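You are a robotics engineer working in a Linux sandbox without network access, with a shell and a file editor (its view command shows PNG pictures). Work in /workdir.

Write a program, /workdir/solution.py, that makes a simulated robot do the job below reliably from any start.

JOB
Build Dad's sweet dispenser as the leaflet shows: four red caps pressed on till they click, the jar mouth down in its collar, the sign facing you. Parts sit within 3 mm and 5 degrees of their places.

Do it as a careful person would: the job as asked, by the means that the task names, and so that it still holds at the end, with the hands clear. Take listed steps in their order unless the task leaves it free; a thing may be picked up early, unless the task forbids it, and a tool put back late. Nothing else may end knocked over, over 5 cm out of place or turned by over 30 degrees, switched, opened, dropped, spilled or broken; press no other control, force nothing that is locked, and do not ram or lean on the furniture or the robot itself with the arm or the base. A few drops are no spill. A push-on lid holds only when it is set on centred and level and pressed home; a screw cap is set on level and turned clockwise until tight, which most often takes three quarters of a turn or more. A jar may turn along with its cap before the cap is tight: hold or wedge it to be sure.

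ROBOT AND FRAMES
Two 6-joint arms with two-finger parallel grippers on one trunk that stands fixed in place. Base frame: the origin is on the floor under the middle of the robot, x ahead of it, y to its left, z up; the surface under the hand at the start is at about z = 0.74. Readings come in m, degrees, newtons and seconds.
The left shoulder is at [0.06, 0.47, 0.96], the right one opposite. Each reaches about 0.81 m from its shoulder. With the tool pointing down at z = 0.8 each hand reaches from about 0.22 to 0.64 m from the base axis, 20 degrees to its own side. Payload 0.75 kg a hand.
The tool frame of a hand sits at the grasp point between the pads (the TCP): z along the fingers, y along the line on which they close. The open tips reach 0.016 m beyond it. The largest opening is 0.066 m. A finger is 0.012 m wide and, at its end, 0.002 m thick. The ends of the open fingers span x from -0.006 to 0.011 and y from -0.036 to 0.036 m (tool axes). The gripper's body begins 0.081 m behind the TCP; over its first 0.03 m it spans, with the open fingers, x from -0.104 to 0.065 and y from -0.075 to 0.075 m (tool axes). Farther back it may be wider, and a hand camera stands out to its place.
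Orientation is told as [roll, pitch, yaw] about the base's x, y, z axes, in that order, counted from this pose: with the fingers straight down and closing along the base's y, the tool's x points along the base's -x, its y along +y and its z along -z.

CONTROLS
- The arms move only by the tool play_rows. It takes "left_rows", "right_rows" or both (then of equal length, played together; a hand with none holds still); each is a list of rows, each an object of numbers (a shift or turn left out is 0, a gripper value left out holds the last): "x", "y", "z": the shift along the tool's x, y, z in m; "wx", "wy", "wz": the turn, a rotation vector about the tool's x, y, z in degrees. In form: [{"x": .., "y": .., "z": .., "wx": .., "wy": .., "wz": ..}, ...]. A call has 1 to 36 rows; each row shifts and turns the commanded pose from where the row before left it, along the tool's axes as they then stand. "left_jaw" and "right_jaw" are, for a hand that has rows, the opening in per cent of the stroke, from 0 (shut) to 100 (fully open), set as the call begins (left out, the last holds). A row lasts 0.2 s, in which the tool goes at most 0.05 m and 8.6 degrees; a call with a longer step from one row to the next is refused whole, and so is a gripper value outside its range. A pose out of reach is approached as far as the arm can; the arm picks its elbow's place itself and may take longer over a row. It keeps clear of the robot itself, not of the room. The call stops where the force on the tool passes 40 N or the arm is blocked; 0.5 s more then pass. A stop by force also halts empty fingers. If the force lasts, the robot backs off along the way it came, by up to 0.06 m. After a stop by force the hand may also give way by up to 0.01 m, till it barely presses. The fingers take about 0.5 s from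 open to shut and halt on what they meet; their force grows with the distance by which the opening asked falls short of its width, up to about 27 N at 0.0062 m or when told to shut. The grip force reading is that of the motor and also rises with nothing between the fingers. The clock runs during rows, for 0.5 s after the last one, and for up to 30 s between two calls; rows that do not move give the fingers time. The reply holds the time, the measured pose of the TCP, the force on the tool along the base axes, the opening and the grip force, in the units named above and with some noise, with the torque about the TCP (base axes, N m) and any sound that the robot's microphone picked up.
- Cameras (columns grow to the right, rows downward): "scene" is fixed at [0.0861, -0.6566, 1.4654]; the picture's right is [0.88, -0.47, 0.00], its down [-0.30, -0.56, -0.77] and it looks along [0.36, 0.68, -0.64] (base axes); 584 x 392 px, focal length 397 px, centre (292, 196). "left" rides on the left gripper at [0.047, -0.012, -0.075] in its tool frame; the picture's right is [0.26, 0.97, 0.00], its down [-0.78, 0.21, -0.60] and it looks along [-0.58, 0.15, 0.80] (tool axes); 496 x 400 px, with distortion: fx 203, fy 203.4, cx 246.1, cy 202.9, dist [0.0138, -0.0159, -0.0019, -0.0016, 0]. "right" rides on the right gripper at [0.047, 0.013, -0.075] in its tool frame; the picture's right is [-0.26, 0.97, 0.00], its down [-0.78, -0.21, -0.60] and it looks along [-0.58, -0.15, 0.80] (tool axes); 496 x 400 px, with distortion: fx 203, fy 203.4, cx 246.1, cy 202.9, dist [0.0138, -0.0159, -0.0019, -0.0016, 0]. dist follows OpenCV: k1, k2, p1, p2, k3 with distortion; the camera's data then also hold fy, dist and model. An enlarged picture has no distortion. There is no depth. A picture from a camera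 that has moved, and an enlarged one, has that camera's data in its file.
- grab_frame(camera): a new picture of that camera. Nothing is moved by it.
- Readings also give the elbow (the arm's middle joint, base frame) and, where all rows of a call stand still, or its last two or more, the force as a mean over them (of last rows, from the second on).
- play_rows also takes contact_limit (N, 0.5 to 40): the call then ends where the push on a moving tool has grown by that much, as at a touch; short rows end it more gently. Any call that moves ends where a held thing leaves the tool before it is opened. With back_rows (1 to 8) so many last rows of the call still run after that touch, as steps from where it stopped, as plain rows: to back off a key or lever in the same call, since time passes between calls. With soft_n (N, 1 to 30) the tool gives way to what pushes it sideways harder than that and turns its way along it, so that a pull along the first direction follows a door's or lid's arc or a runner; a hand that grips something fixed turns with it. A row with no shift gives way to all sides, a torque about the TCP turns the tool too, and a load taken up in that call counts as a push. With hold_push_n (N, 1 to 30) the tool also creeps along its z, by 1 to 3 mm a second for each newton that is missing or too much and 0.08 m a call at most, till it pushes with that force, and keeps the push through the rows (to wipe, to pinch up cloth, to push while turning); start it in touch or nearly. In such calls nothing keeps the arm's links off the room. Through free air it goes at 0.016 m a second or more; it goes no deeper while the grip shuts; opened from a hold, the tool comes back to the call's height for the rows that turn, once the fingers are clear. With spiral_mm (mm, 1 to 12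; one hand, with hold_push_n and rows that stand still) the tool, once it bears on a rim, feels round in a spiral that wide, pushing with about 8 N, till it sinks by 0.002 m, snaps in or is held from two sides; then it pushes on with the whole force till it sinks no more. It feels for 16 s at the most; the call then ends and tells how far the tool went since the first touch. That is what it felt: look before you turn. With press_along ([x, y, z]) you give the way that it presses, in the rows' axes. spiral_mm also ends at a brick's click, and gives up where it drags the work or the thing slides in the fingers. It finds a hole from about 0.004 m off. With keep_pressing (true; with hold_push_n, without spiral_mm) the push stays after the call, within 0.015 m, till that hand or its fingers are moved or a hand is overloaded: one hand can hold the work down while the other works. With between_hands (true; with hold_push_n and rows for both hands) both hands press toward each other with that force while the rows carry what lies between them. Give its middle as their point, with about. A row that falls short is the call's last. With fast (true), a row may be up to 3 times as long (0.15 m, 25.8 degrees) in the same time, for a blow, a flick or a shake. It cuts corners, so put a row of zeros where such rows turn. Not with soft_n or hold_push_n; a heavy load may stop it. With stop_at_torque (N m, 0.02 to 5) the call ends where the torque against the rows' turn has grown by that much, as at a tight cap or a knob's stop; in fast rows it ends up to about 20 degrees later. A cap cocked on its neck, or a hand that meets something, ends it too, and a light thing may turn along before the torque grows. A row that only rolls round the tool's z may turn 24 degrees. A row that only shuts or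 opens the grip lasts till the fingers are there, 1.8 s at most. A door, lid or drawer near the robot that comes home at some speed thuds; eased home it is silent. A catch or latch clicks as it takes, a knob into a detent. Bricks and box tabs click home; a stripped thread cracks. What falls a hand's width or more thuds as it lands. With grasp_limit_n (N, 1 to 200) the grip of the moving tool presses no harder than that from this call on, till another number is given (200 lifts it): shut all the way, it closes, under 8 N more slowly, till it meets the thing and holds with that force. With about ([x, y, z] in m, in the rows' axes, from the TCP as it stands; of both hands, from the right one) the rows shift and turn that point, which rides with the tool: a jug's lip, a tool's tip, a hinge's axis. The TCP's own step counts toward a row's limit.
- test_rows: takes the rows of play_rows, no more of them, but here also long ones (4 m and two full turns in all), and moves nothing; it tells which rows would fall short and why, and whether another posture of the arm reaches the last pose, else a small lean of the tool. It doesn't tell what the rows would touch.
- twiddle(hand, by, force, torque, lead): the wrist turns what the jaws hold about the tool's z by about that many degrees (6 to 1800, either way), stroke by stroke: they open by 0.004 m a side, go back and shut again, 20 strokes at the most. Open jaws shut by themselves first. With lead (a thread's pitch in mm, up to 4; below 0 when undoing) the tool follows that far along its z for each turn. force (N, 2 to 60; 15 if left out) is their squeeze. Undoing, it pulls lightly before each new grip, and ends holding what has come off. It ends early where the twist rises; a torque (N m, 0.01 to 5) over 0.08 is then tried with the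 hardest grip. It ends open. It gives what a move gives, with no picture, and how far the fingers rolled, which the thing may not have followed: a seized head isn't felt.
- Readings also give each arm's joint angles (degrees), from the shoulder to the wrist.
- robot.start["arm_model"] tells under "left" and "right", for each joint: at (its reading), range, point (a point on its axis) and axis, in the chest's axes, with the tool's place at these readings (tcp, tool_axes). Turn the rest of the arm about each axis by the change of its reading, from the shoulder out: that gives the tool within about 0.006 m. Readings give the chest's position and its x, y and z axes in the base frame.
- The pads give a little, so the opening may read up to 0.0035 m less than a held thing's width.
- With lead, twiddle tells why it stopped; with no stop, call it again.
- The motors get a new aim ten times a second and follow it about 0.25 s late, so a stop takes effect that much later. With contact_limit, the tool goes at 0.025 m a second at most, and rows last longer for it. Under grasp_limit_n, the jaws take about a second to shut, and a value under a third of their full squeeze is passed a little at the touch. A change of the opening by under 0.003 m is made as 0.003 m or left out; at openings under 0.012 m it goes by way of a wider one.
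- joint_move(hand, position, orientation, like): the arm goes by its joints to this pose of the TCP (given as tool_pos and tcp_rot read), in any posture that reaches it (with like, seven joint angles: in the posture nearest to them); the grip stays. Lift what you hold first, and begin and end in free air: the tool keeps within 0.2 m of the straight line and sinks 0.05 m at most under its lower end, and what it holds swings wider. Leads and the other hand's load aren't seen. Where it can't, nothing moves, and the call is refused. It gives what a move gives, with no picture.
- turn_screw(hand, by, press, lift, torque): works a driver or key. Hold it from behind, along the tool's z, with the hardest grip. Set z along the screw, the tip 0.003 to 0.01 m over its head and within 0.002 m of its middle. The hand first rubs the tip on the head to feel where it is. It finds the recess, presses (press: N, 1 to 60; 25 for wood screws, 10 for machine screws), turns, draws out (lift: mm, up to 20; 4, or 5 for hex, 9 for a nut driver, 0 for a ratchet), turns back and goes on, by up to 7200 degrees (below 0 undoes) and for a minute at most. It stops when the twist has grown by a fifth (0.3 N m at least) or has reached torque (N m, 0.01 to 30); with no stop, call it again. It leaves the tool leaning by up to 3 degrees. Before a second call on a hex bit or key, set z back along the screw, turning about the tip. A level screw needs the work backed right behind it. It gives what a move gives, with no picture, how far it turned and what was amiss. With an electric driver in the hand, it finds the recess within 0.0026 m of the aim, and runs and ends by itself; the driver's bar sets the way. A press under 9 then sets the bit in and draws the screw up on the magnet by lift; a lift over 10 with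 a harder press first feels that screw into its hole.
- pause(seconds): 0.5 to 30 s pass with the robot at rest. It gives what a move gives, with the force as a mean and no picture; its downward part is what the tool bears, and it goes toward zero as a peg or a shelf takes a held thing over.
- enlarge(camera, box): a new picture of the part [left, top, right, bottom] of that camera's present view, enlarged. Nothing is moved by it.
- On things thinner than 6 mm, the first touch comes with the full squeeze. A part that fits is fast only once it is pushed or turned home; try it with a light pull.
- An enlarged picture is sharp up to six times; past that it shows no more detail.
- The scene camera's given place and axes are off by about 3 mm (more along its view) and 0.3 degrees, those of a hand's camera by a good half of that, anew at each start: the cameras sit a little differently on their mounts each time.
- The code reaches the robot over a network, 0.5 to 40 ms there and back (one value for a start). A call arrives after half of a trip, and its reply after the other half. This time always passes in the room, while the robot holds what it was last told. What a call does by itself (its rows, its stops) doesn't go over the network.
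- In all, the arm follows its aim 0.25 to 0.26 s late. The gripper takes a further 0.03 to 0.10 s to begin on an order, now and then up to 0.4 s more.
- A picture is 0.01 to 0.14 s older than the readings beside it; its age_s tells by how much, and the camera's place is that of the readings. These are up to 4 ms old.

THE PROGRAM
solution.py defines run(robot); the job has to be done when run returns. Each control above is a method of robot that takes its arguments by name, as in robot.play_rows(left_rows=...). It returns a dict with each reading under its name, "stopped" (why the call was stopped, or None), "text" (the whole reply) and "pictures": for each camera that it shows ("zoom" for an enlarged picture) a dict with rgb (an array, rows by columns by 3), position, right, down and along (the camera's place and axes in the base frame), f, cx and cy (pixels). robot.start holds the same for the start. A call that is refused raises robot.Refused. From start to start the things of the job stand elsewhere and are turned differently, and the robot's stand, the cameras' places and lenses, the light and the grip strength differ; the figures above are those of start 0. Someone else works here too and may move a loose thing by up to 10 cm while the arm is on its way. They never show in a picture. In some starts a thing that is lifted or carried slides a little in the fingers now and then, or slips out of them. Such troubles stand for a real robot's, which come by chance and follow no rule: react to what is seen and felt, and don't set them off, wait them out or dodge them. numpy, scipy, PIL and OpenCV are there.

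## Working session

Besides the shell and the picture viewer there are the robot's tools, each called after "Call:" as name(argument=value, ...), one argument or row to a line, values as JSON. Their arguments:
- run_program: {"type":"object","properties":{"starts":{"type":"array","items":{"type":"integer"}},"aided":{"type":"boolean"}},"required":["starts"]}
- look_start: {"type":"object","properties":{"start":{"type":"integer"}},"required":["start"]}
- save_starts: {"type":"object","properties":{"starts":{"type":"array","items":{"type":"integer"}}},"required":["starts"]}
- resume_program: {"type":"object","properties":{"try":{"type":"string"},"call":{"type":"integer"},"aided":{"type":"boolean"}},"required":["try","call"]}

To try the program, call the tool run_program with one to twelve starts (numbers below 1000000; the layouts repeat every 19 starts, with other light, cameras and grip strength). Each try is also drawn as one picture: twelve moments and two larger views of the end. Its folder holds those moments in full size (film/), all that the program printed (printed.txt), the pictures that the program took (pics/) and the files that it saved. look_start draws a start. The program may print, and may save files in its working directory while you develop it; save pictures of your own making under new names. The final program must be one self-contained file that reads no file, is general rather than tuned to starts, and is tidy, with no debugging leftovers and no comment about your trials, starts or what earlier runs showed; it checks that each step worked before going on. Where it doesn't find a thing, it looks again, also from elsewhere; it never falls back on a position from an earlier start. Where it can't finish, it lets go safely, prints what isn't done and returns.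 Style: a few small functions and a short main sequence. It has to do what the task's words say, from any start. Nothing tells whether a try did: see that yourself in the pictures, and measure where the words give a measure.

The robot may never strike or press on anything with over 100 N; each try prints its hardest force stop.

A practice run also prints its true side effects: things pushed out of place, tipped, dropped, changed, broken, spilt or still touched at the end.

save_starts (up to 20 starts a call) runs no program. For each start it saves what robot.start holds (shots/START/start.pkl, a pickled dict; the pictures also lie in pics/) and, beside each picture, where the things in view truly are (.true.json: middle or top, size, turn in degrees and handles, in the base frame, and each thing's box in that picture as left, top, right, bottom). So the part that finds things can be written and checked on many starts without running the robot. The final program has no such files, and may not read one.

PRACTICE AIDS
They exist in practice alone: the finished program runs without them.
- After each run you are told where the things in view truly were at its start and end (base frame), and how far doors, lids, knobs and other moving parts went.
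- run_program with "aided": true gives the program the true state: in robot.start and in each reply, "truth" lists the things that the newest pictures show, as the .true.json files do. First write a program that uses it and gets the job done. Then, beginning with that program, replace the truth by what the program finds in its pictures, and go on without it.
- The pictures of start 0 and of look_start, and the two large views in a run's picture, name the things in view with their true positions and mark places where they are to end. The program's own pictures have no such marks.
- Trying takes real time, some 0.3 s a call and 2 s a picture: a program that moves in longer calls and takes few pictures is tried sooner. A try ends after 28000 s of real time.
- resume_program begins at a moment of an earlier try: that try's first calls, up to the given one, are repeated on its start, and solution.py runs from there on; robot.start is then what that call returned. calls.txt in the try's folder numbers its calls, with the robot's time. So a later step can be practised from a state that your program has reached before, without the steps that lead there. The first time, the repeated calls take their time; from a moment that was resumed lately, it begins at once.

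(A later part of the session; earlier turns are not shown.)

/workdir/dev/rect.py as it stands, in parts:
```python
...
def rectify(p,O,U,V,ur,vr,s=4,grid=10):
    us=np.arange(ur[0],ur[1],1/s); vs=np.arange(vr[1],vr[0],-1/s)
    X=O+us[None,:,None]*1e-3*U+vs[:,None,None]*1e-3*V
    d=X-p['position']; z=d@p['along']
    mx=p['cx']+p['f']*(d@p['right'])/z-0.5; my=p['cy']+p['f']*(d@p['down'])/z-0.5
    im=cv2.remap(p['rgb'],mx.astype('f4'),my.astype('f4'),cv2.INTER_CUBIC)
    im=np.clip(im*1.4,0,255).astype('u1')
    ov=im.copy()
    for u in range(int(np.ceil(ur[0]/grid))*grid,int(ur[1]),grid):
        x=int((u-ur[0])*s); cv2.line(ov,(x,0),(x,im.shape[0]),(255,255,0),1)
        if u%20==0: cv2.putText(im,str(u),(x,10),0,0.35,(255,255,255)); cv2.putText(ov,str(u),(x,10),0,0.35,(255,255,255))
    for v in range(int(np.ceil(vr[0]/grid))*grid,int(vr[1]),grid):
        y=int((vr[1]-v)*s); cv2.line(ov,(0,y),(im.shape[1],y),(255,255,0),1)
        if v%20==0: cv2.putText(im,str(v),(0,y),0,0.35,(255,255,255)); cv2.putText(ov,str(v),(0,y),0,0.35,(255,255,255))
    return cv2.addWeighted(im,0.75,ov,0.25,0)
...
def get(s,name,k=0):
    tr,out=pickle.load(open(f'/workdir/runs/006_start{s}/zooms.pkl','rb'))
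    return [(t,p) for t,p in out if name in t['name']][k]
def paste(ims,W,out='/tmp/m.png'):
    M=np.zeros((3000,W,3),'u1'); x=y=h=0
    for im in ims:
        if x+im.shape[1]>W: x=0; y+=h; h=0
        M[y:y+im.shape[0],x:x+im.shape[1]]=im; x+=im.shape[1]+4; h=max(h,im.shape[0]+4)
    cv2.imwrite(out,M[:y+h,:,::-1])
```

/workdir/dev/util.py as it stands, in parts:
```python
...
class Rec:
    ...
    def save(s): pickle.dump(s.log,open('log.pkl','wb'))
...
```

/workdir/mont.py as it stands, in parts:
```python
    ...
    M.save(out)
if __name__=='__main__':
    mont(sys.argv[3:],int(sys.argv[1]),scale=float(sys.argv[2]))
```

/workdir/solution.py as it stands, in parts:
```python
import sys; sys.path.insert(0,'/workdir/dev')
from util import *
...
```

View /tmp/m.png

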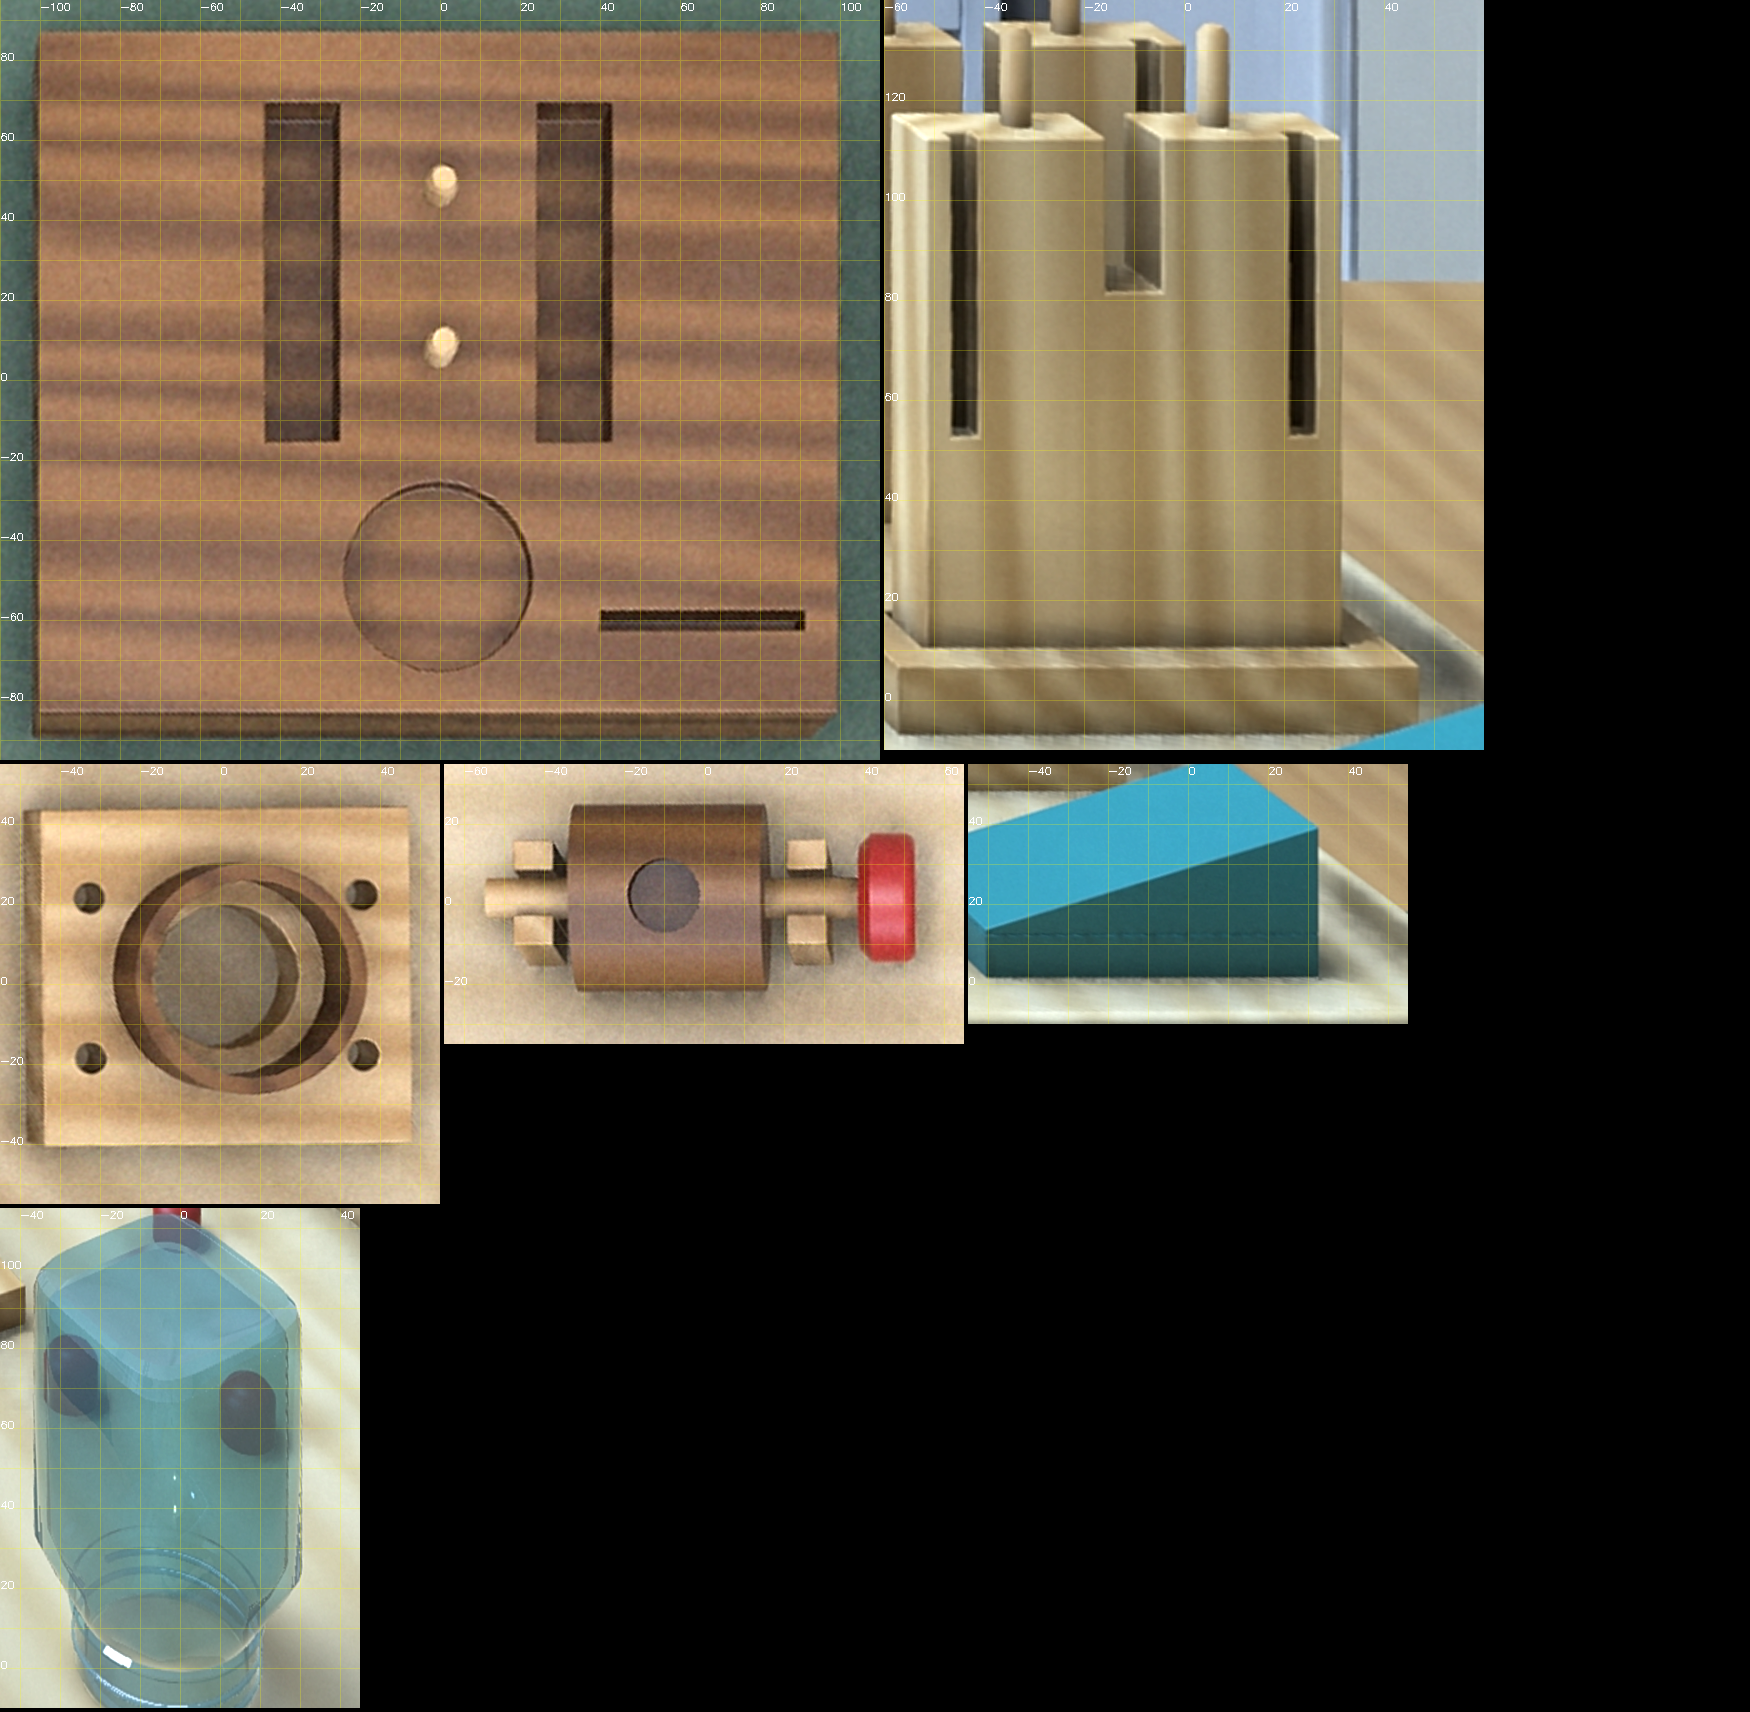

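```bash
cd /workdir; cat > dev/geo.py <<'E'
import numpy as np
import cv2
from scipy.spatial import ConvexHull
from scipy.spatial.transform import Rotation

# ---------------------------------------------------------------- poses (4 x 4, lengths in mm)


def pose(shift=(0, 0, 0), turn=(0, 0, 0)):
    """A pose from a shift and a rotation vector in degrees."""
    T = np.eye(4)
    T[:3, :3] = cv2.Rodrigues(np.radians(np.array(turn, float)))[0]
    T[:3, 3] = shift
    return T


def flat(x, y, z, yaw=0.0):
    return pose((x, y, z), (0, 0, yaw))


def inv(T):
    out = np.eye(4)
    out[:3, :3] = T[:3, :3].T
    out[:3, 3] = -T[:3, :3].T @ T[:3, 3]
    return out


def apply(T, points):
    return np.asarray(points, float) @ T[:3, :3].T + T[:3, 3]


def turn_of(T):
    return Rotation.from_matrix(T[:3, :3]).as_rotvec(degrees=True)


def six(T):
    return np.r_[T[:3, 3], turn_of(T)]


def yaw_of(T):
    return np.degrees(np.arctan2(T[1, 0] - T[0, 1], T[0, 0] + T[1, 1]))


def tilt_of(T):
    return np.degrees(np.arccos(np.clip(T[2, 2], -1, 1)))


def wrap(angle, period=360.0):
    return (angle + period / 2) % period - period / 2


def norm(v):
    return np.linalg.norm(v, axis=-1)


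# ---------------------------------------------------------------- shapes


def box(x, y, z):
    """Corners of a box; each side is a (low, high) pair or a half width."""
    x, y, z = [(-s, s) if np.isscalar(s) else s for s in (x, y, z)]
    return np.array([(a, b, c) for a in x for b in y for c in z], float)


def lathe(profile, at=(0, 0, 0), axis=2, sides=32):
    """Corners of a turned solid with a profile of (radius, height) pairs."""
    a = np.arange(sides) * 2 * np.pi / sides
    rings = [np.c_[r * np.cos(a), r * np.sin(a), np.full(sides, h)] for r, h in profile]
    return np.roll(np.vstack(rings), axis - 2, axis=1) + at


def rod(radius, low, high, at=(0, 0, 0), axis=2, sides=32):
    return lathe([(radius, low), (radius, high)], at, axis, sides)


def rounded(half_x, half_y, radius, z, steps=6):
    """A ring of corners: a rectangle with round corners at height z."""
    ring = []
    for k, (sx, sy) in enumerate([(1, 1), (-1, 1), (-1, -1), (1, -1)]):
        for a in np.radians(np.linspace(90 * k, 90 * k + 90, steps)):
            ring.append((sx * (half_x - radius) + radius * np.cos(a), sy * (half_y - radius) + radius * np.sin(a), z))
    return np.array(ring)


class Solid:
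    """A convex solid: its face planes and its edges with the normals beside them."""

    def __init__(self, corners):
        hull = ConvexHull(corners)
        self.corners = corners
        self.planes = np.unique(hull.equations.round(5), axis=0)
        edges = {}
        for f, (ids, others) in enumerate(zip(hull.simplices, hull.neighbors)):
            for k, g in enumerate(others):
                n1, n2 = hull.equations[f, :3], hull.equations[g, :3]
                if n1 @ n2 < 0.9999:
                    edges[tuple(sorted(np.delete(ids, k)))] = (n1, n2)
        self.edges = [(corners[i], corners[j], *edges[i, j]) for i, j in sorted(edges)]

    def depth(self, points):
        """Signed distance, nearly; below 0 inside."""
        return (points @ self.planes[:, :3].T + self.planes[:, 3]).max(-1)

    def crossing(self, eye, rays, grow):
        """Where rays enter and leave the solid, as parts of their length."""
        slope = rays @ self.planes[:, :3].T
        slope[np.abs(slope) < 1e-9] = 1e-9
        t = (grow - self.planes[:, :3] @ eye - self.planes[:, 3]) / slope
        return np.where(slope < 0, t, -np.inf).max(1), np.where(slope > 0, t, np.inf).min(1)


class Shape:
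    """Convex solids with convex cuts, and points along all edges that a camera may see."""

    def __init__(self, adds, cuts=(), step=2.53, clear=False):
        self.adds, self.cuts, self.clear = [Solid(c) for c in adds], [Solid(c) for c in cuts], clear
        self.corners = np.vstack(adds)
        rows = []
        for solid in self.adds + self.cuts:
            for a, b, n1, n2 in solid.edges:
                smooth, length = n1 @ n2 > 0.88, norm(b - a)
                if smooth and solid in self.cuts:
                    continue
                count = int(length / step) + 1
                for t in (np.arange(count) + 0.5) / count:
                    rows.append(np.r_[a + t * (b - a), (b - a) / length, n1, n2, smooth, length / count])
        rows = np.array(rows)
        across = np.cross(rows[:, 3:6], rows[:, 6:9])
        filled = sum(self.holds(rows[:, :3] + 0.15 * (np.cos(a) * rows[:, 6:9] + np.sin(a) * across)).astype(int)
                     for a in (np.arange(16) + 0.5) * np.pi / 8)
        rows = rows[(filled > 0) & (filled < 16) & ((filled != 8) | (rows[:, 12] > 0))]
        self.points, self.along, self.n1, self.n2 = rows[:, 0:3], rows[:, 3:6], rows[:, 6:9], rows[:, 9:12]
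        self.smooth, self.length = rows[:, 12] > 0, rows[:, 13]

    def holds(self, points):
        inside = np.any([s.depth(points) < 0 for s in self.adds], axis=0)
        for cut in self.cuts:
            inside &= cut.depth(points) > 0
        return inside

    def hides(self, eye, points, grow=-0.1):
        """Which of the points lie behind this shape as seen from the eye (all in its frame)."""
        rays = points - eye
        cuts = [c.crossing(eye, rays, 0.1) for c in self.cuts]
        hidden = np.zeros(len(points), bool)
        for solid in self.adds:
            enter, leave = solid.crossing(eye, rays, grow)
            enter, leave = np.maximum(enter, 0), np.minimum(leave, 0.999)
            for t in [enter] + [out for _, out in cuts]:
                solid_here = (t >= enter) & (t < leave)
                for a, b in cuts:
                    solid_here &= (t < a) | (t >= b)
                hidden |= solid_here
        return hidden

    def outline(self, eye):
        """Indices of the edge points that show from the eye."""
        rays = self.points - eye
        rim = (rays * self.n1).sum(1) * (rays * self.n2).sum(1) < 0
        ids = np.flatnonzero(~self.smooth | rim)
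        return ids[~self.hides(eye, self.points[ids])]


# ---------------------------------------------------------------- pictures


class View:
    """A picture without distortion, and the pose that is told for its camera."""

    def __init__(self, data):
        self.rgb, self.f, self.centre = data["rgb"], data["f"], np.array([data["cx"], data["cy"]]) - 0.5
        self.size = np.array(self.rgb.shape[1::-1])
        self.told = np.eye(4)
        self.told[:3, :3] = Rotation.from_matrix(np.c_[data["right"], data["down"], data["along"]]).as_matrix()
        self.told[:3, 3] = 1000 * np.asarray(data["position"])
        self.tone = cv2.GaussianBlur(np.sqrt(self.rgb.astype(np.float32)) * 16, (0, 0), 0.7)

    def project(self, points):
        return self.f * points[..., :2] / np.maximum(points[..., 2:], 1.0) + self.centre

    def inside(self, pixels, margin=3):
        return ((pixels > margin) & (pixels < self.size - 1 - margin)).all(-1)

    def normals(self, points, along):
        tangent = self.project(points + 0.1 * along) - self.project(points - 0.1 * along)
        size = norm(tangent) + 1e-9
        return tangent[:, ::-1] * [1, -1] / size[:, None], size / 0.2

    def edges_near(self, pixels, normals, reach, keep=4):
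        """Offsets and strengths of the strongest colour steps across each pixel."""
        s = np.arange(-reach - 2, reach + 2.1, 1.0)
        profile = 0
        for t in (-2, -1, 0, 1, 2):
            at = (pixels + t * normals[:, ::-1] * [1, -1])[:, None] + s[:, None] * normals[:, None]
            at = at.astype(np.float32)
            profile = profile + cv2.remap(self.tone, at[..., 0], at[..., 1], cv2.INTER_LINEAR, None, cv2.BORDER_REPLICATE)
        g = norm(profile[:, 2:] - profile[:, :-2]) / 10
        left, mid, right = g[:, :-2], g[:, 1:-1], g[:, 2:]
        peak = np.where((mid > left) & (mid >= right), mid, 0)
        offset = s[2:-2] + 0.5 * (right - left) / np.maximum(2 * mid - left - right, 1e-6)
        best = np.argsort(-peak, axis=1)[:, :keep]
        return np.take_along_axis(offset, best, 1), np.take_along_axis(peak, best, 1)
E
cat > dev/models0.py <<'E'
from geo import *
PAR=dict(
 base=dict(hx=100,hy=85,h=30,mx=34,mw=9.5,my=25,ml=42.5,md=14,pr=4,pr2=2.8,ph=9,ph1=6.5,p1=5,p2=45,ry=-51,rr=23.5,rd=4,sx=66,sy=-62,sl=25.5,sw=2.5,sd=10),
 board=dict(hx=9,hy=42,h=114,dy=20,dx=0,dr=3.2,dh=18,dh1=16,dr2=2.2,gy=34,gw=2.7,gd=5,gl=60,sw=5.7,sd=31),
 chute=dict(hx=24,hy=42,h0=12,h1=38),
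 plate=dict(hx=46,hy=42,h=12,ox=34,oy=20,orad=3.8,ro=28.5,ri=23.5,ch=26,rb=18),
 drum=dict(r=23,hl=24,ar=5,a0=-44,k0=49,k1=63,kr=16,kb=2,pr=9),
 dish=dict(r0=22,r1=27,h=18,ri=24.5,rf=20.5,fl=3),
 cap=dict(r=8,h=16,h1=12.5,r2=5,h2=15,r1=6.8),
 panel=dict(hx=29.5,hy=2,h=59.5),
 sign=dict(hx=25,hy=2,h=46),
 jar=dict(hw=27,cr=9,h=95,h1=92,hw2=24.5,s1=30,s0=17,nr=22),
)
def base(hx,hy,h,mx,mw,my,ml,md,pr,pr2,ph,ph1,p1,p2,ry,rr,rd,sx,sy,sl,sw,sd):
    return Shape([box(hx,hy,(-h,0))]+[lathe([(pr,0),(pr,ph1),(pr2,ph)],(0,y,0),sides=16) for y in (p1,p2)],
      [box((s*mx-mw,s*mx+mw),(my-ml,my+ml),(-md,0)) for s in(-1,1)]+[rod(rr,-rd,0,(0,ry,0)),box((sx-sl,sx+sl),(sy-sw,sy+sw),(-sd,0))])
def board(hx,hy,h,dy,dx,dr,dh,dh1,dr2,gy,gw,gd,gl,sw,sd):
    return Shape([box(hx,hy,(0,h))]+[lathe([(dr,h),(dr,h+dh1),(dr2,h+dh)],(dx,s*dy,0),sides=16) for s in(-1,1)],
      [box((hx-gd,hx),(s*gy-gw,s*gy+gw),(h-gl,h)) for s in(-1,1)]+[box(hx,sw,(h-sd,h))])
def chute(hx,hy,h0,h1):
    return Shape([np.array([(x,y,z) for x in(-hx,hx) for y,z in[(-hy,0),(hy,0),(hy,h1),(-hy,h0)]],float)])
def plate(hx,hy,h,ox,oy,orad,ro,ri,ch,rb):
    return Shape([box(hx,hy,(0,h)),rod(ro,h,ch)],[rod(ri,h,ch),rod(rb,0,h)]+[rod(orad,0,h,(a*ox,b*oy,0),sides=16) for a in(-1,1) for b in(-1,1)])
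def drum(r,hl,ar,a0,k0,k1,kr,kb,pr):
    return Shape([rod(r,-hl,hl,axis=0),rod(ar,a0,k0,axis=0,sides=16),lathe([(kr-kb,k0),(kr,k0+kb),(kr,k1-kb),(kr-kb,k1)],axis=0)])
def dish(r0,r1,h,ri,rf,fl):
    return Shape([lathe([(r0,0),(r1,h)])],[lathe([(rf,fl),(ri,h)])])
def cap(r,h,h1,r2,h2,r1):
    return Shape([lathe([(r,0),(r,h1),(r1,h2),(r2,h)],sides=24)])
def panel(hx,hy,h): return Shape([box(hx,hy,(0,h))])
sign=panel
def jar(hw,cr,h,h1,hw2,s1,s0,nr):
    return Shape([np.vstack([rounded(hw2,hw2,cr-(hw-hw2),h),rounded(hw,hw,cr,h1),rounded(hw,hw,cr,s1),rod(nr,s0,s0)[:32]]),rod(nr,0,s0)])
E
cat > dev/fitdims.py <<'E'
import sys,pickle,glob; sys.path.insert(0,'/workdir/dev')
from geo import *
import models0 as M
from rect import paste
NAMES=dict(base='oak',board='side board',chute='chute',plate='collared',drum='drum',dish='dish',cap='cap',panel='dispenser panel',sign='sign',jar='jar')
def true_pose(kind,t):
    c=np.array(t['centre'])*1000; z=t['foot_top_z'][0]*1000
    T=flat(c[0],c[1],z,t['yaw'])
    if kind=='base': T[2,3]=770
    if kind=='drum': T[2,3]=c[2]; T=T@pose((-9.5,0,0))
    return T
def shift_search(v,sh,C,reach):
    ids=sh.outline(inv(C)[:3,3]); P=apply(C,sh.points[ids]); px=v.project(P); n,_=v.normals(P,sh.along[ids]@C[:3,:3].T)
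    t=cv2.GaussianBlur(v.tone,(0,0),1.2); gx=cv2.Sobel(t,-1,1,0)/8; gy=cv2.Sobel(t,-1,0,1)/8
    s=np.arange(-reach,reach+1); S=np.stack(np.meshgrid(s,s),-1).reshape(-1,2)
    q=np.round(px[None]+S[:,None]).astype(int); q=np.clip(q,0,v.size-1)
    r=norm(gx[q[...,1],q[...,0]]*n[:,0,None]+gy[q[...,1],q[...,0]]*n[:,1,None])
    b=S[np.argmax((np.minimum(r,6)*sh.length[ids]).sum(1))]
    return pose(np.r_[b*C[2,3]/v.f,0])@C
def meas(v,sh,C,reach,sig,mask=None):
    ids=sh.outline(inv(C)[:3,3])
    if mask is not None: ids=ids[mask(sh.points[ids])]
    P=apply(C,sh.points[ids]); px=v.project(P); ok=v.inside(px); ids,P,px=ids[ok],P[ok],px[ok]
    n,sc=v.normals(P,sh.along[ids]@C[:3,:3].T)
    off,st=v.edges_near(px,n,reach)
    q=st/(st+4)*np.exp(-off**2/(2*sig**2))*(st>1.5); k=q.argmax(1); i=np.arange(len(k))
    w=q[i,k]*np.minimum(sh.length[ids]*sc,8)/8; r=off[i,k]
    G=np.c_[n*v.f/P[:,2:],-(n*P[:,:2]).sum(1)*v.f/P[:,2]**2]@C[:3,:3]
    J=np.c_[G,np.cross(sh.points[ids],G)*np.pi/180]
    return ids,px,n,r,w,G,J
def draw(v,px,w,s=1):
    im=cv2.resize(np.clip(v.rgb*1.3,0,255).astype('u1'),None,fx=s,fy=s,interpolation=cv2.INTER_CUBIC)
    for p,a in zip(px,w): cv2.circle(im,tuple(np.round((p+0.5)*s*16-8).astype(int)),10,(0,255,0) if a>0.05 else (255,0,0),-1,cv2.LINE_AA,4)
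    return im
def bundle(kind,views,fixed,par=None,mask=None,prior=np.array([15,15,15,.5,.5,1]),iters=9,sp=1.5):
    par=dict(par or M.PAR[kind]); f=getattr(M,kind); keys=[k for k in par if k not in fixed]; p0=dict(par)
    sh=f(**par); C0=[C for v,C in views]; Cs=list(C0)
    for it in range(iters):
        sh=f(**par); dP=[]
        for k in keys:
            s2=f(**{**par,k:par[k]+1e-3}); dP.append((s2.points-sh.points)/1e-3 if s2.points.shape==sh.points.shape else 0*sh.points)
            if np.abs(dP[-1]).max()>5: dP[-1]*=0
        dP=np.array(dP).reshape(len(keys),-1,3); nk=len(keys); N=nk+6*len(views); H=np.zeros((N,N)); g=np.zeros(N); out=[]
        sig=[4,3,2.5,2,1.5,1.2,1,1,1,1,1,1][it]
        for i,(v,_) in enumerate(views):
            ids,px,n,r,w,G,J=meas(v,sh,Cs[i],int(2*sig+2),sig,mask); out.append((px,w,r))
            A=np.zeros((len(ids),N)); A[:,:nk]=np.einsum('kij,ij->ik',dP[:,ids],G)*(it>=1); s=slice(nk+6*i,nk+6*i+6); A[:,s]=J
            H+=A.T@(A*w[:,None])/0.25; g+=A.T@(w*r)/0.25
            H[s,s]+=np.diag(1/prior**2); g[s]-=six(inv(C0[i])@Cs[i])/prior**2
        H[:nk,:nk]+=np.eye(nk)/sp**2; g[:nk]-=np.array([par[k]-p0[k] for k in keys])/sp**2
        d=np.linalg.solve(H,g)
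        for j,k in enumerate(keys): par[k]+=d[j]
        for i in range(len(views)): Cs[i]=Cs[i]@pose(d[nk+6*i:nk+6*i+3],d[nk+6*i+3:nk+6*i+6])
    sd=np.sqrt(np.diag(np.linalg.inv(H)))
    print(kind,' '.join(f'{k}={par[k]:.2f}({sd[j]:.2f})' for j,k in enumerate(keys)))
    return par,Cs,out
if __name__=='__main__':
    FIX=dict(base=['hx','hy'],board=['hy'],chute=['hy'],plate=['hx'],drum=['r','pr'],dish=['r1'],cap=['r'],panel=['h','hx'],sign=['hx','h'],jar=['hw'])
    MASK=dict(board=lambda P:P[:,2]>16,panel=lambda P:P[:,2]>14,sign=lambda P:P[:,2]>14)
    ims=[]
    for kind in sys.argv[1:]:
        views=[]; sh=getattr(M,kind)(**M.PAR[kind])
        for fn in sorted(glob.glob('/workdir/runs/006_*/zooms.pkl')):
            for t,p in pickle.load(open(fn,'rb'))[1]:
                if NAMES[kind] in t['name']:
                    v=View(p); views.append((v,shift_search(v,sh,inv(v.told)@true_pose(kind,t),30)))
        par,Cs,out=bundle(kind,views,FIX[kind],mask=MASK.get(kind))
        ims+=[draw(v,o[0],o[1]) for (v,_),o in zip(views,out)][1:4]
    paste(ims,1770)
E
time python3 dev/fitdims.py base board chute plate drum dish cap panel jar
```

```text
base h=27.82(0.06) mx=34.13(0.02) mw=9.52(0.02) my=24.90(0.05) ml=42.34(0.05) md=14.08(0.10) pr=3.68(0.08) pr2=2.98(0.08) ph=9.26(0.13) ph1=6.71(0.75) p1=4.90(0.10) p2=45.04(0.11) ry=-51.26(0.05) rr=23.84(0.04) rd=4.53(0.10) sx=66.18(0.13) sy=-62.02(0.05) sl=25.65(0.12) sw=2.50(0.04) sd=8.88(0.30)
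board hx=8.86(0.01) h=113.28(1.43) dy=20.16(0.02) dx=0.11(0.03) dr=3.01(0.02) dh=20.59(0.07) dh1=18.29(0.17) dr2=1.86(0.05) gy=34.31(0.02) gw=2.55(0.01) gd=5.25(0.05) gl=60.12(0.09) sw=5.71(0.02) sd=30.94(0.07)
chute hx=23.92(0.03) h0=11.99(0.05) h1=37.70(0.08)
plate hy=41.93(0.03) h=11.79(0.03) ox=34.08(0.03) oy=20.06(0.03) orad=3.87(0.02) ro=28.56(0.02) ri=24.44(0.02) ch=25.97(0.04) rb=18.06(0.02)
drum hl=23.70(0.04) ar=4.81(0.03) a0=-46.28(0.10) k0=48.09(0.09) k1=61.25(0.09) kr=15.93(0.02) kb=2.00(0.04)
dish r0=21.02(0.09) h=17.26(0.13) ri=25.11(0.03) rf=20.22(0.04) fl=3.39(0.14)
cap h=15.15(0.11) h1=11.68(0.28) r2=5.83(0.06) h2=13.58(0.63) r1=7.07(0.38)
panel hy=1.85(0.02)
jar cr=11.07(0.09) h=95.00(0.16) h1=92.42(0.17) hw2=25.11(0.03) s1=28.72(0.11) s0=16.24(0.07) nr=22.59(0.05)Traceback (most recent call last):
  File "/workdir/dev/fitdims.py", line 69, in <module>
    paste(ims,1770)
    ~~~~~^^^^^^^^^^
  File "/workdir/dev/rect.py", line 26, in paste
    M[y:y+im.shape[0],x:x+im.shape[1]]=im; x+=im.shape[1]+4; h=max(h,im.shape[0]+4)
    ~^^^^^^^^^^^^^^^^^^^^^^^^^^^^^^^^^
ValueError: could not broadcast input array from shape (392,584,3) into shape (228,584,3)

real	0m28.195s
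user	0m36.090s
sys	0m1.260s
```

```bash
cd /workdir; sed -i 's/np.zeros((3000,W,3)/np.zeros((9000,W,3)/' dev/rect.py
python3 - <<'E'
import re
s=open('dev/models0.py').read()
a=s.index('PAR=dict('); b=s.index('def base')
s=s[:a]+'''PAR=dict(
 base=dict(hx=100,hy=85,h=28,mx=34,mw=9.5,my=25,ml=42.5,md=14,pr=3.7,pr2=2.9,ph=9.5,ph1=7,p1=5,p2=45,ry=-51.2,rr=23.8,rd=4.5,sx=66,sy=-62,sl=25.5,sw=2.5,sd=9),
 board=dict(hx=8.9,hy=41.9,h=112,dy=20,dx=0,dr=3.0,dh=20.5,dh1=18.3,dr2=1.9,gy=34.2,gw=2.55,gd=5.2,gl=60,sw=5.7,sd=31),
 chute=dict(hx=24,hy=42,h0=12,h1=37.8),
 plate=dict(hx=46,hy=42,h=11.9,ox=34,oy=20,orad=3.85,ro=28.5,ri=24.4,ch=26,rb=18),
 drum=dict(r=23,hl=23.8,ar=4.9,a0=-46,k0=48,k1=61,kr=16,kb=2,pr=9),
 dish=dict(r0=21,r1=27,h=17.5,ri=25.1,rf=20.2,fl=3),
 cap=dict(r=8,h=15.5,h1=11.7,r2=5.5,h2=14,r1=7.1),
 panel=dict(hx=29.5,hy=2,h=59.5),
 sign=dict(hx=25,hy=2,h=46),
 jar=dict(hw=27,cr=11,h=95,h1=92.4,hw2=25.1,s1=28.7,s0=16.2,nr=22.6),
)
'''+s[b:]
open('dev/models0.py','w').write(s)
s=open('dev/fitdims.py').read()
s=s.replace("T[2,3]=770","T[2,3]=768.3").replace("-9.5,0,0","-7.5,0,0").replace("][1:4]","][2:4]")
open('dev/fitdims.py','w').write(s)
E
python3 dev/fitdims.py board drum dish jar >/dev/null; python3 -c "
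from PIL import Image; im=Image.open('/tmp/m.png'); im.resize((int(im.size[0]*.85),int(im.size[1]*.85)),Image.LANCZOS).save('/tmp/m.png')"
```

```text
(no output)
```

View /tmp/m.png

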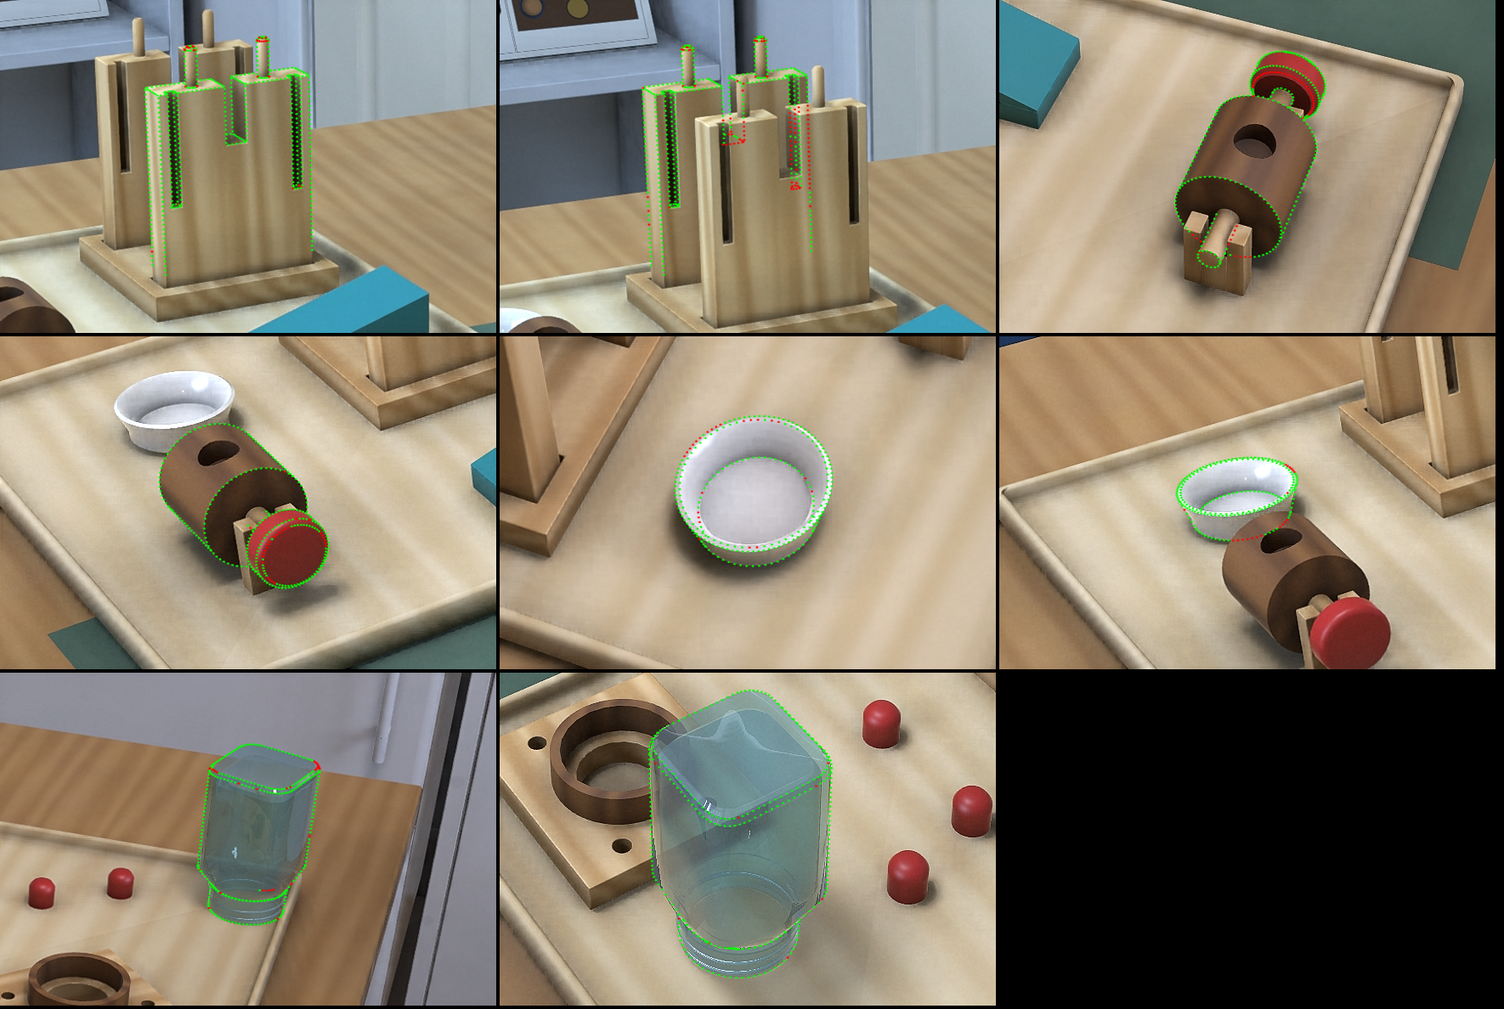

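```bash
cd /workdir; cat > dev/kin.py <<'E'
from geo import *
DOWN=pose(turn=(0,180,0))
LINKS=[((0,0,0),2),((0,0,0),1),((60,0,300),1),((0,0,0),2),((0,0,300),1),((0,0,0),2)]
TOOL=199.7
def frames(S,q):
    T=pose(S); out=[]
    for (sh,ax),a in zip(LINKS,q):
        T=T@pose(sh,np.eye(3)[ax]*a); out.append(T)
    return out+[T@pose((0,0,TOOL))]
def fk(S,q): return frames(S,q)[-1]
def ik(S,T):
    w=T[:3,3]-TOOL*T[:3,2]-S; d=norm(w); L1=np.hypot(60,300); L2=300
    if d>L1+L2-0.5 or d<100: return None
    q0=np.degrees(np.arctan2(w[1],w[0])); off=np.degrees(np.arctan2(60,300))
    up=np.degrees(np.arctan2(np.hypot(w[0],w[1]),w[2])-np.arccos((L1*L1+d*d-L2*L2)/(2*L1*d)))
    bend=np.degrees(np.arccos((d*d-L1*L1-L2*L2)/(2*L1*L2)))
    q1=up-off; q2=bend+off
    R=(pose(turn=(0,0,q0))@pose(turn=(0,q1+q2,0)))[:3,:3].T@T[:3,:3]
    q3,q4,q5=Rotation.from_matrix(R).as_euler('ZYZ',degrees=True)
    return np.array([q0,q1,q2,q3,q4,q5])
def jac(S,q):
    F=frames(S,q); J=np.zeros((6,6))
    for i,(sh,ax) in enumerate(LINKS):
        a=F[i][:3,ax]; J[:3,i]=np.cross(a,F[-1][:3,3]-F[i][:3,3])*np.pi/180; J[3:,i]=a
    return J
SH=dict(left=np.array([60,470,960.]),right=np.array([60,-470,960.]))
def read_q(r,h):
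    q=np.array(r[h+'_joint angles'])[[0,1,3,4,5,6]]
    return q*([-1,1,1,-1,1,-1] if h=='left' else 1)
def read_T(r,h):
    T=np.eye(4); T[:3,:3]=Rotation.from_euler('xyz',r[h+'_tcp_rot'],degrees=True).as_matrix()@DOWN[:3,:3]; T[:3,3]=1000*np.array(r[h+'_tool_pos']); return T
def mount(h):
    s=1 if h=='left' else -1
    T=np.eye(4); T[:3,:3]=Rotation.from_matrix(np.c_[[.26*s,.97,0],[-.78,.21*s,-.6],[-.58,.15*s,.8]]).as_matrix(); T[:3,3]=[47,-12.5*s,-75]; return T
def row(A,B):
    d=six(inv(A)@B); return dict(zip(['x','y','z','wx','wy','wz'],map(float,np.r_[d[:3]/1000,d[3:]])))
def joint_rows(S,qa,qb,n=1):
    A,B=fk(S,qa),fk(S,qb)
    while True:
        Ts=[fk(S,qa+(qb-qa)*i/n) for i in range(n+1)]; rows=[row(a,b) for a,b in zip(Ts,Ts[1:])]
        if all(np.hypot(np.hypot(r['x'],r['y']),r['z'])<.045 and np.hypot(np.hypot(r['wx'],r['wy']),r['wz'])<8.3 for r in rows): return rows
        n+=1
E
cat > solution.py <<'E'
import sys; sys.path.insert(0,'/workdir/dev')
from util import Rec
from kin import *
from PIL import Image
def run(robot):
    rb=Rec(robot); rng=np.random.default_rng(1)
    tr=robot.start['truth']; tr=tr['things'] if isinstance(tr,dict) else tr
    t=[t for t in tr if 'oak' in t['name']][0]; B=flat(*(np.array(t['centre'])*1000+[0,0,9]),t['yaw'])
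    cmd={h:read_q(rb.last,h) for h in SH}
    def go(h,q,**k):
        rows=joint_rows(SH[h],cmd[h],q); cmd[h]=q
        while rows: r=rb.play_rows(**{h+'_rows':rows[:36]},**k); rows=rows[36:]
        if r['stopped']: print(r['stopped'])
    park={h:ik(SH[h],pose((250,s*430,1080))@DOWN) for h,s in(('left',1),('right',-1))}
    for h in SH: go(h,park[h])
    sc=View(robot.start['pictures']['scene'])
    for h in SH:
        n=0
        while n<22:
            T=pose((rng.uniform(200,B[0,3]),B[1,3]+rng.uniform(-100,100)+(100 if h=='left' else -100),rng.uniform(960,1060)),(rng.uniform(-25,25),rng.uniform(-25,15),0))@flat(0,0,0,rng.uniform(-110,110))@DOWN
            q=ik(SH[h],T)
            if q is None or q[2]<35 or abs(q[5])>165 or q[4]>120: continue
            C=inv(T@mount(h))@B; P=apply(C,box(100,85,0)); px=203*P[:,:2]/P[:,2:]+[246,203]
            if P[:,2].min()<50 or px.min()<20 or px[:,0].max()>476 or px[:,1].max()>300: continue
            go(h,q); n+=1
            lo=np.maximum(px.min(0)-30,0); hi=np.minimum(px.max(0)+30,[496,400])
            rb.pause(seconds=0.5)
            rb.enlarge(camera=h,box=[float(x) for x in (*lo,*hi)])
        go(h,park[h])
    h='right'
    for i,(yaw,jaw) in enumerate([(0,100),(90,100),(90,30),(90,0),(180,0)]):
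        T=flat(260,-350,1000,yaw)@DOWN; go(h,ik(SH[h],T),right_jaw=jaw)
        c=sc.project(apply(inv(sc.told),T[:3,3]+[0,0,70])); r=130*sc.f/norm(T[:3,3]-sc.told[:3,3])
        rb.enlarge(camera='scene',box=[float(x) for x in (max(0,c[0]-r*1.49),max(0,c[1]-r),min(584,c[0]+r*1.49),min(392,c[1]+r))])
        if i in(0,2,3): rb.enlarge(camera=h,box=[0,0,496,400])
    rb.save()
E
time python3 -c "
import sys,pickle; sys.path.insert(0,'dev')
from kin import *
np.set_printoptions(precision=2,suppress=True)
L=pickle.load(open('runs/005_start1/log.pkl','rb'))
for h in SH:
  for i in (0,5): r=L[i][2]; print(six(inv(fk(SH[h],read_q(r,h)))@read_T(r,h)), ik(SH[h],read_T(r,h))-read_q(r,h))
  r=L[0][2]; print(inv(read_T(r,h))@View(r['pictures'][h]).told)
"
```

```text
[ 0.26  0.7  -0.17  0.03 -0.06 -0.09] [ 0.02 -0.18  0.23  0.02 -0.1  -0.07]
[ 0.43  0.14 -0.05 -0.08 -0.05  0.03] [-0.05 -0.09  0.16  0.09 -0.05 -0.04]
[[  0.25  -0.78  -0.58  48.26]
 [  0.97   0.2    0.15 -13.1 ]
 [ -0.    -0.6    0.8  -74.43]
 [  0.     0.     0.     1.  ]]
[-0.25 -0.7   0.23  0.03 -0.07  0.08] [-0.04 -0.09  0.18 -0.08 -0.11  0.05]
[-0.05 -0.79  0.33  0.03  0.03  0.08] [-0.07 -0.09  0.2   0.   -0.07  0.01]
[[ -0.26  -0.78  -0.58  47.  ]
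 [  0.97  -0.21  -0.15  12.25]
 [  0.    -0.6    0.8  -75.08]
 [  0.     0.     0.     1.  ]]
real	0m0.232s
user	0m0.393s
sys	0m0.024s
```

Call:
run_program(
  starts=[7],
  aided=true,
)

```text
start 7: the program ran to its end; ended at 160 s after 149 calls; force stops 0; side effects: none; picture: runs/007_start7/film.png
truly, at the start (base frame, m): oak dispenser base middle [0.426, -0.079, 0.759], turned -95.0 degrees; sweet chute middle [0.452, 0.13, 0.765], turned -89.0 degrees; grooved side board middle [0.45, 0.245, 0.816], turned -89.0 degrees; grooved side board middle [0.448, 0.315, 0.816], turned -89.0 degrees; dosing drum middle [0.306, 0.16, 0.773], turned -89.0 degrees; dispenser panel middle [0.48, -0.37, 0.78], turned -90.0 degrees; acrylic pane middle [0.48, -0.462, 0.78], turned -90.0 degrees; collared top plate middle [0.3, -0.29, 0.759], turned -90.0 degrees; upturned glass jar middle [0.286, -0.485, 0.793], turned 28.0 degrees; sweet dish middle [0.327, 0.321, 0.755], turned -107.0 degrees; chalkboard sign middle [0.48, -0.278, 0.773], turned -90.0 degrees; dowel cap middle [0.41, -0.262, 0.754], turned -90.0 degrees; dowel cap middle [0.336, -0.367, 0.754], turned 124.0 degrees; dowel cap middle [0.41, -0.322, 0.754], turned -90.0 degrees; dowel cap middle [0.337, -0.427, 0.754], turned -82.0 degrees; fittings tray middle [0.375, -0.37, 0.751], turned -90.0 degrees
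truly, at the end (base frame, m): oak dispenser base middle [0.426, -0.079, 0.759], turned -95.0 degrees; sweet chute middle [0.452, 0.13, 0.765], turned -89.0 degrees; grooved side board middle [0.45, 0.245, 0.816], turned -89.0 degrees; grooved side board middle [0.448, 0.315, 0.816], turned -89.0 degrees; dosing drum middle [0.306, 0.16, 0.773], turned -89.0 degrees; dispenser panel middle [0.48, -0.37, 0.78], turned -90.0 degrees; acrylic pane middle [0.48, -0.462, 0.78], turned -90.0 degrees; collared top plate middle [0.3, -0.29, 0.759], turned -90.0 degrees; upturned glass jar middle [0.286, -0.485, 0.793], turned 28.0 degrees; sweet dish middle [0.327, 0.321, 0.755], turned -107.0 degrees; chalkboard sign middle [0.48, -0.278, 0.773], turned -90.0 degrees; dowel cap middle [0.41, -0.262, 0.754], turned -90.0 degrees; dowel cap middle [0.336, -0.367, 0.754], turned 124.0 degrees; dowel cap middle [0.41, -0.322, 0.754], turned -90.0 degrees; dowel cap middle [0.337, -0.427, 0.754], turned -82.0 degrees; fittings tray middle [0.375, -0.37, 0.751], turned -90.0 degrees
```

```bash
cd /workdir
python3 - <<'E'
import sys,pickle; sys.path.insert(0,'dev')
from rect import paste
import numpy as np
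L=pickle.load(open('runs/007_start7/log.pkl','rb'))
Z=[(k,r) for n,k,r in L if n=='enlarge']
print(Z[0][1].keys())
g=lambda im:np.clip(255*(im/255.)**0.6,0,255).astype('u1')
paste([g(r['pictures']['zoom']['rgb']) for k,r in Z[44:] if k['camera']=='scene']+[g(r['pictures']['zoom']['rgb']) for k,r in Z[44:] if k['camera']!='scene'],1770)
E
```

```text
dict_keys(['stopped', 'text', '1.78 times; it has an f, cx and cy of its own', 'truth', 'pictures'])
```

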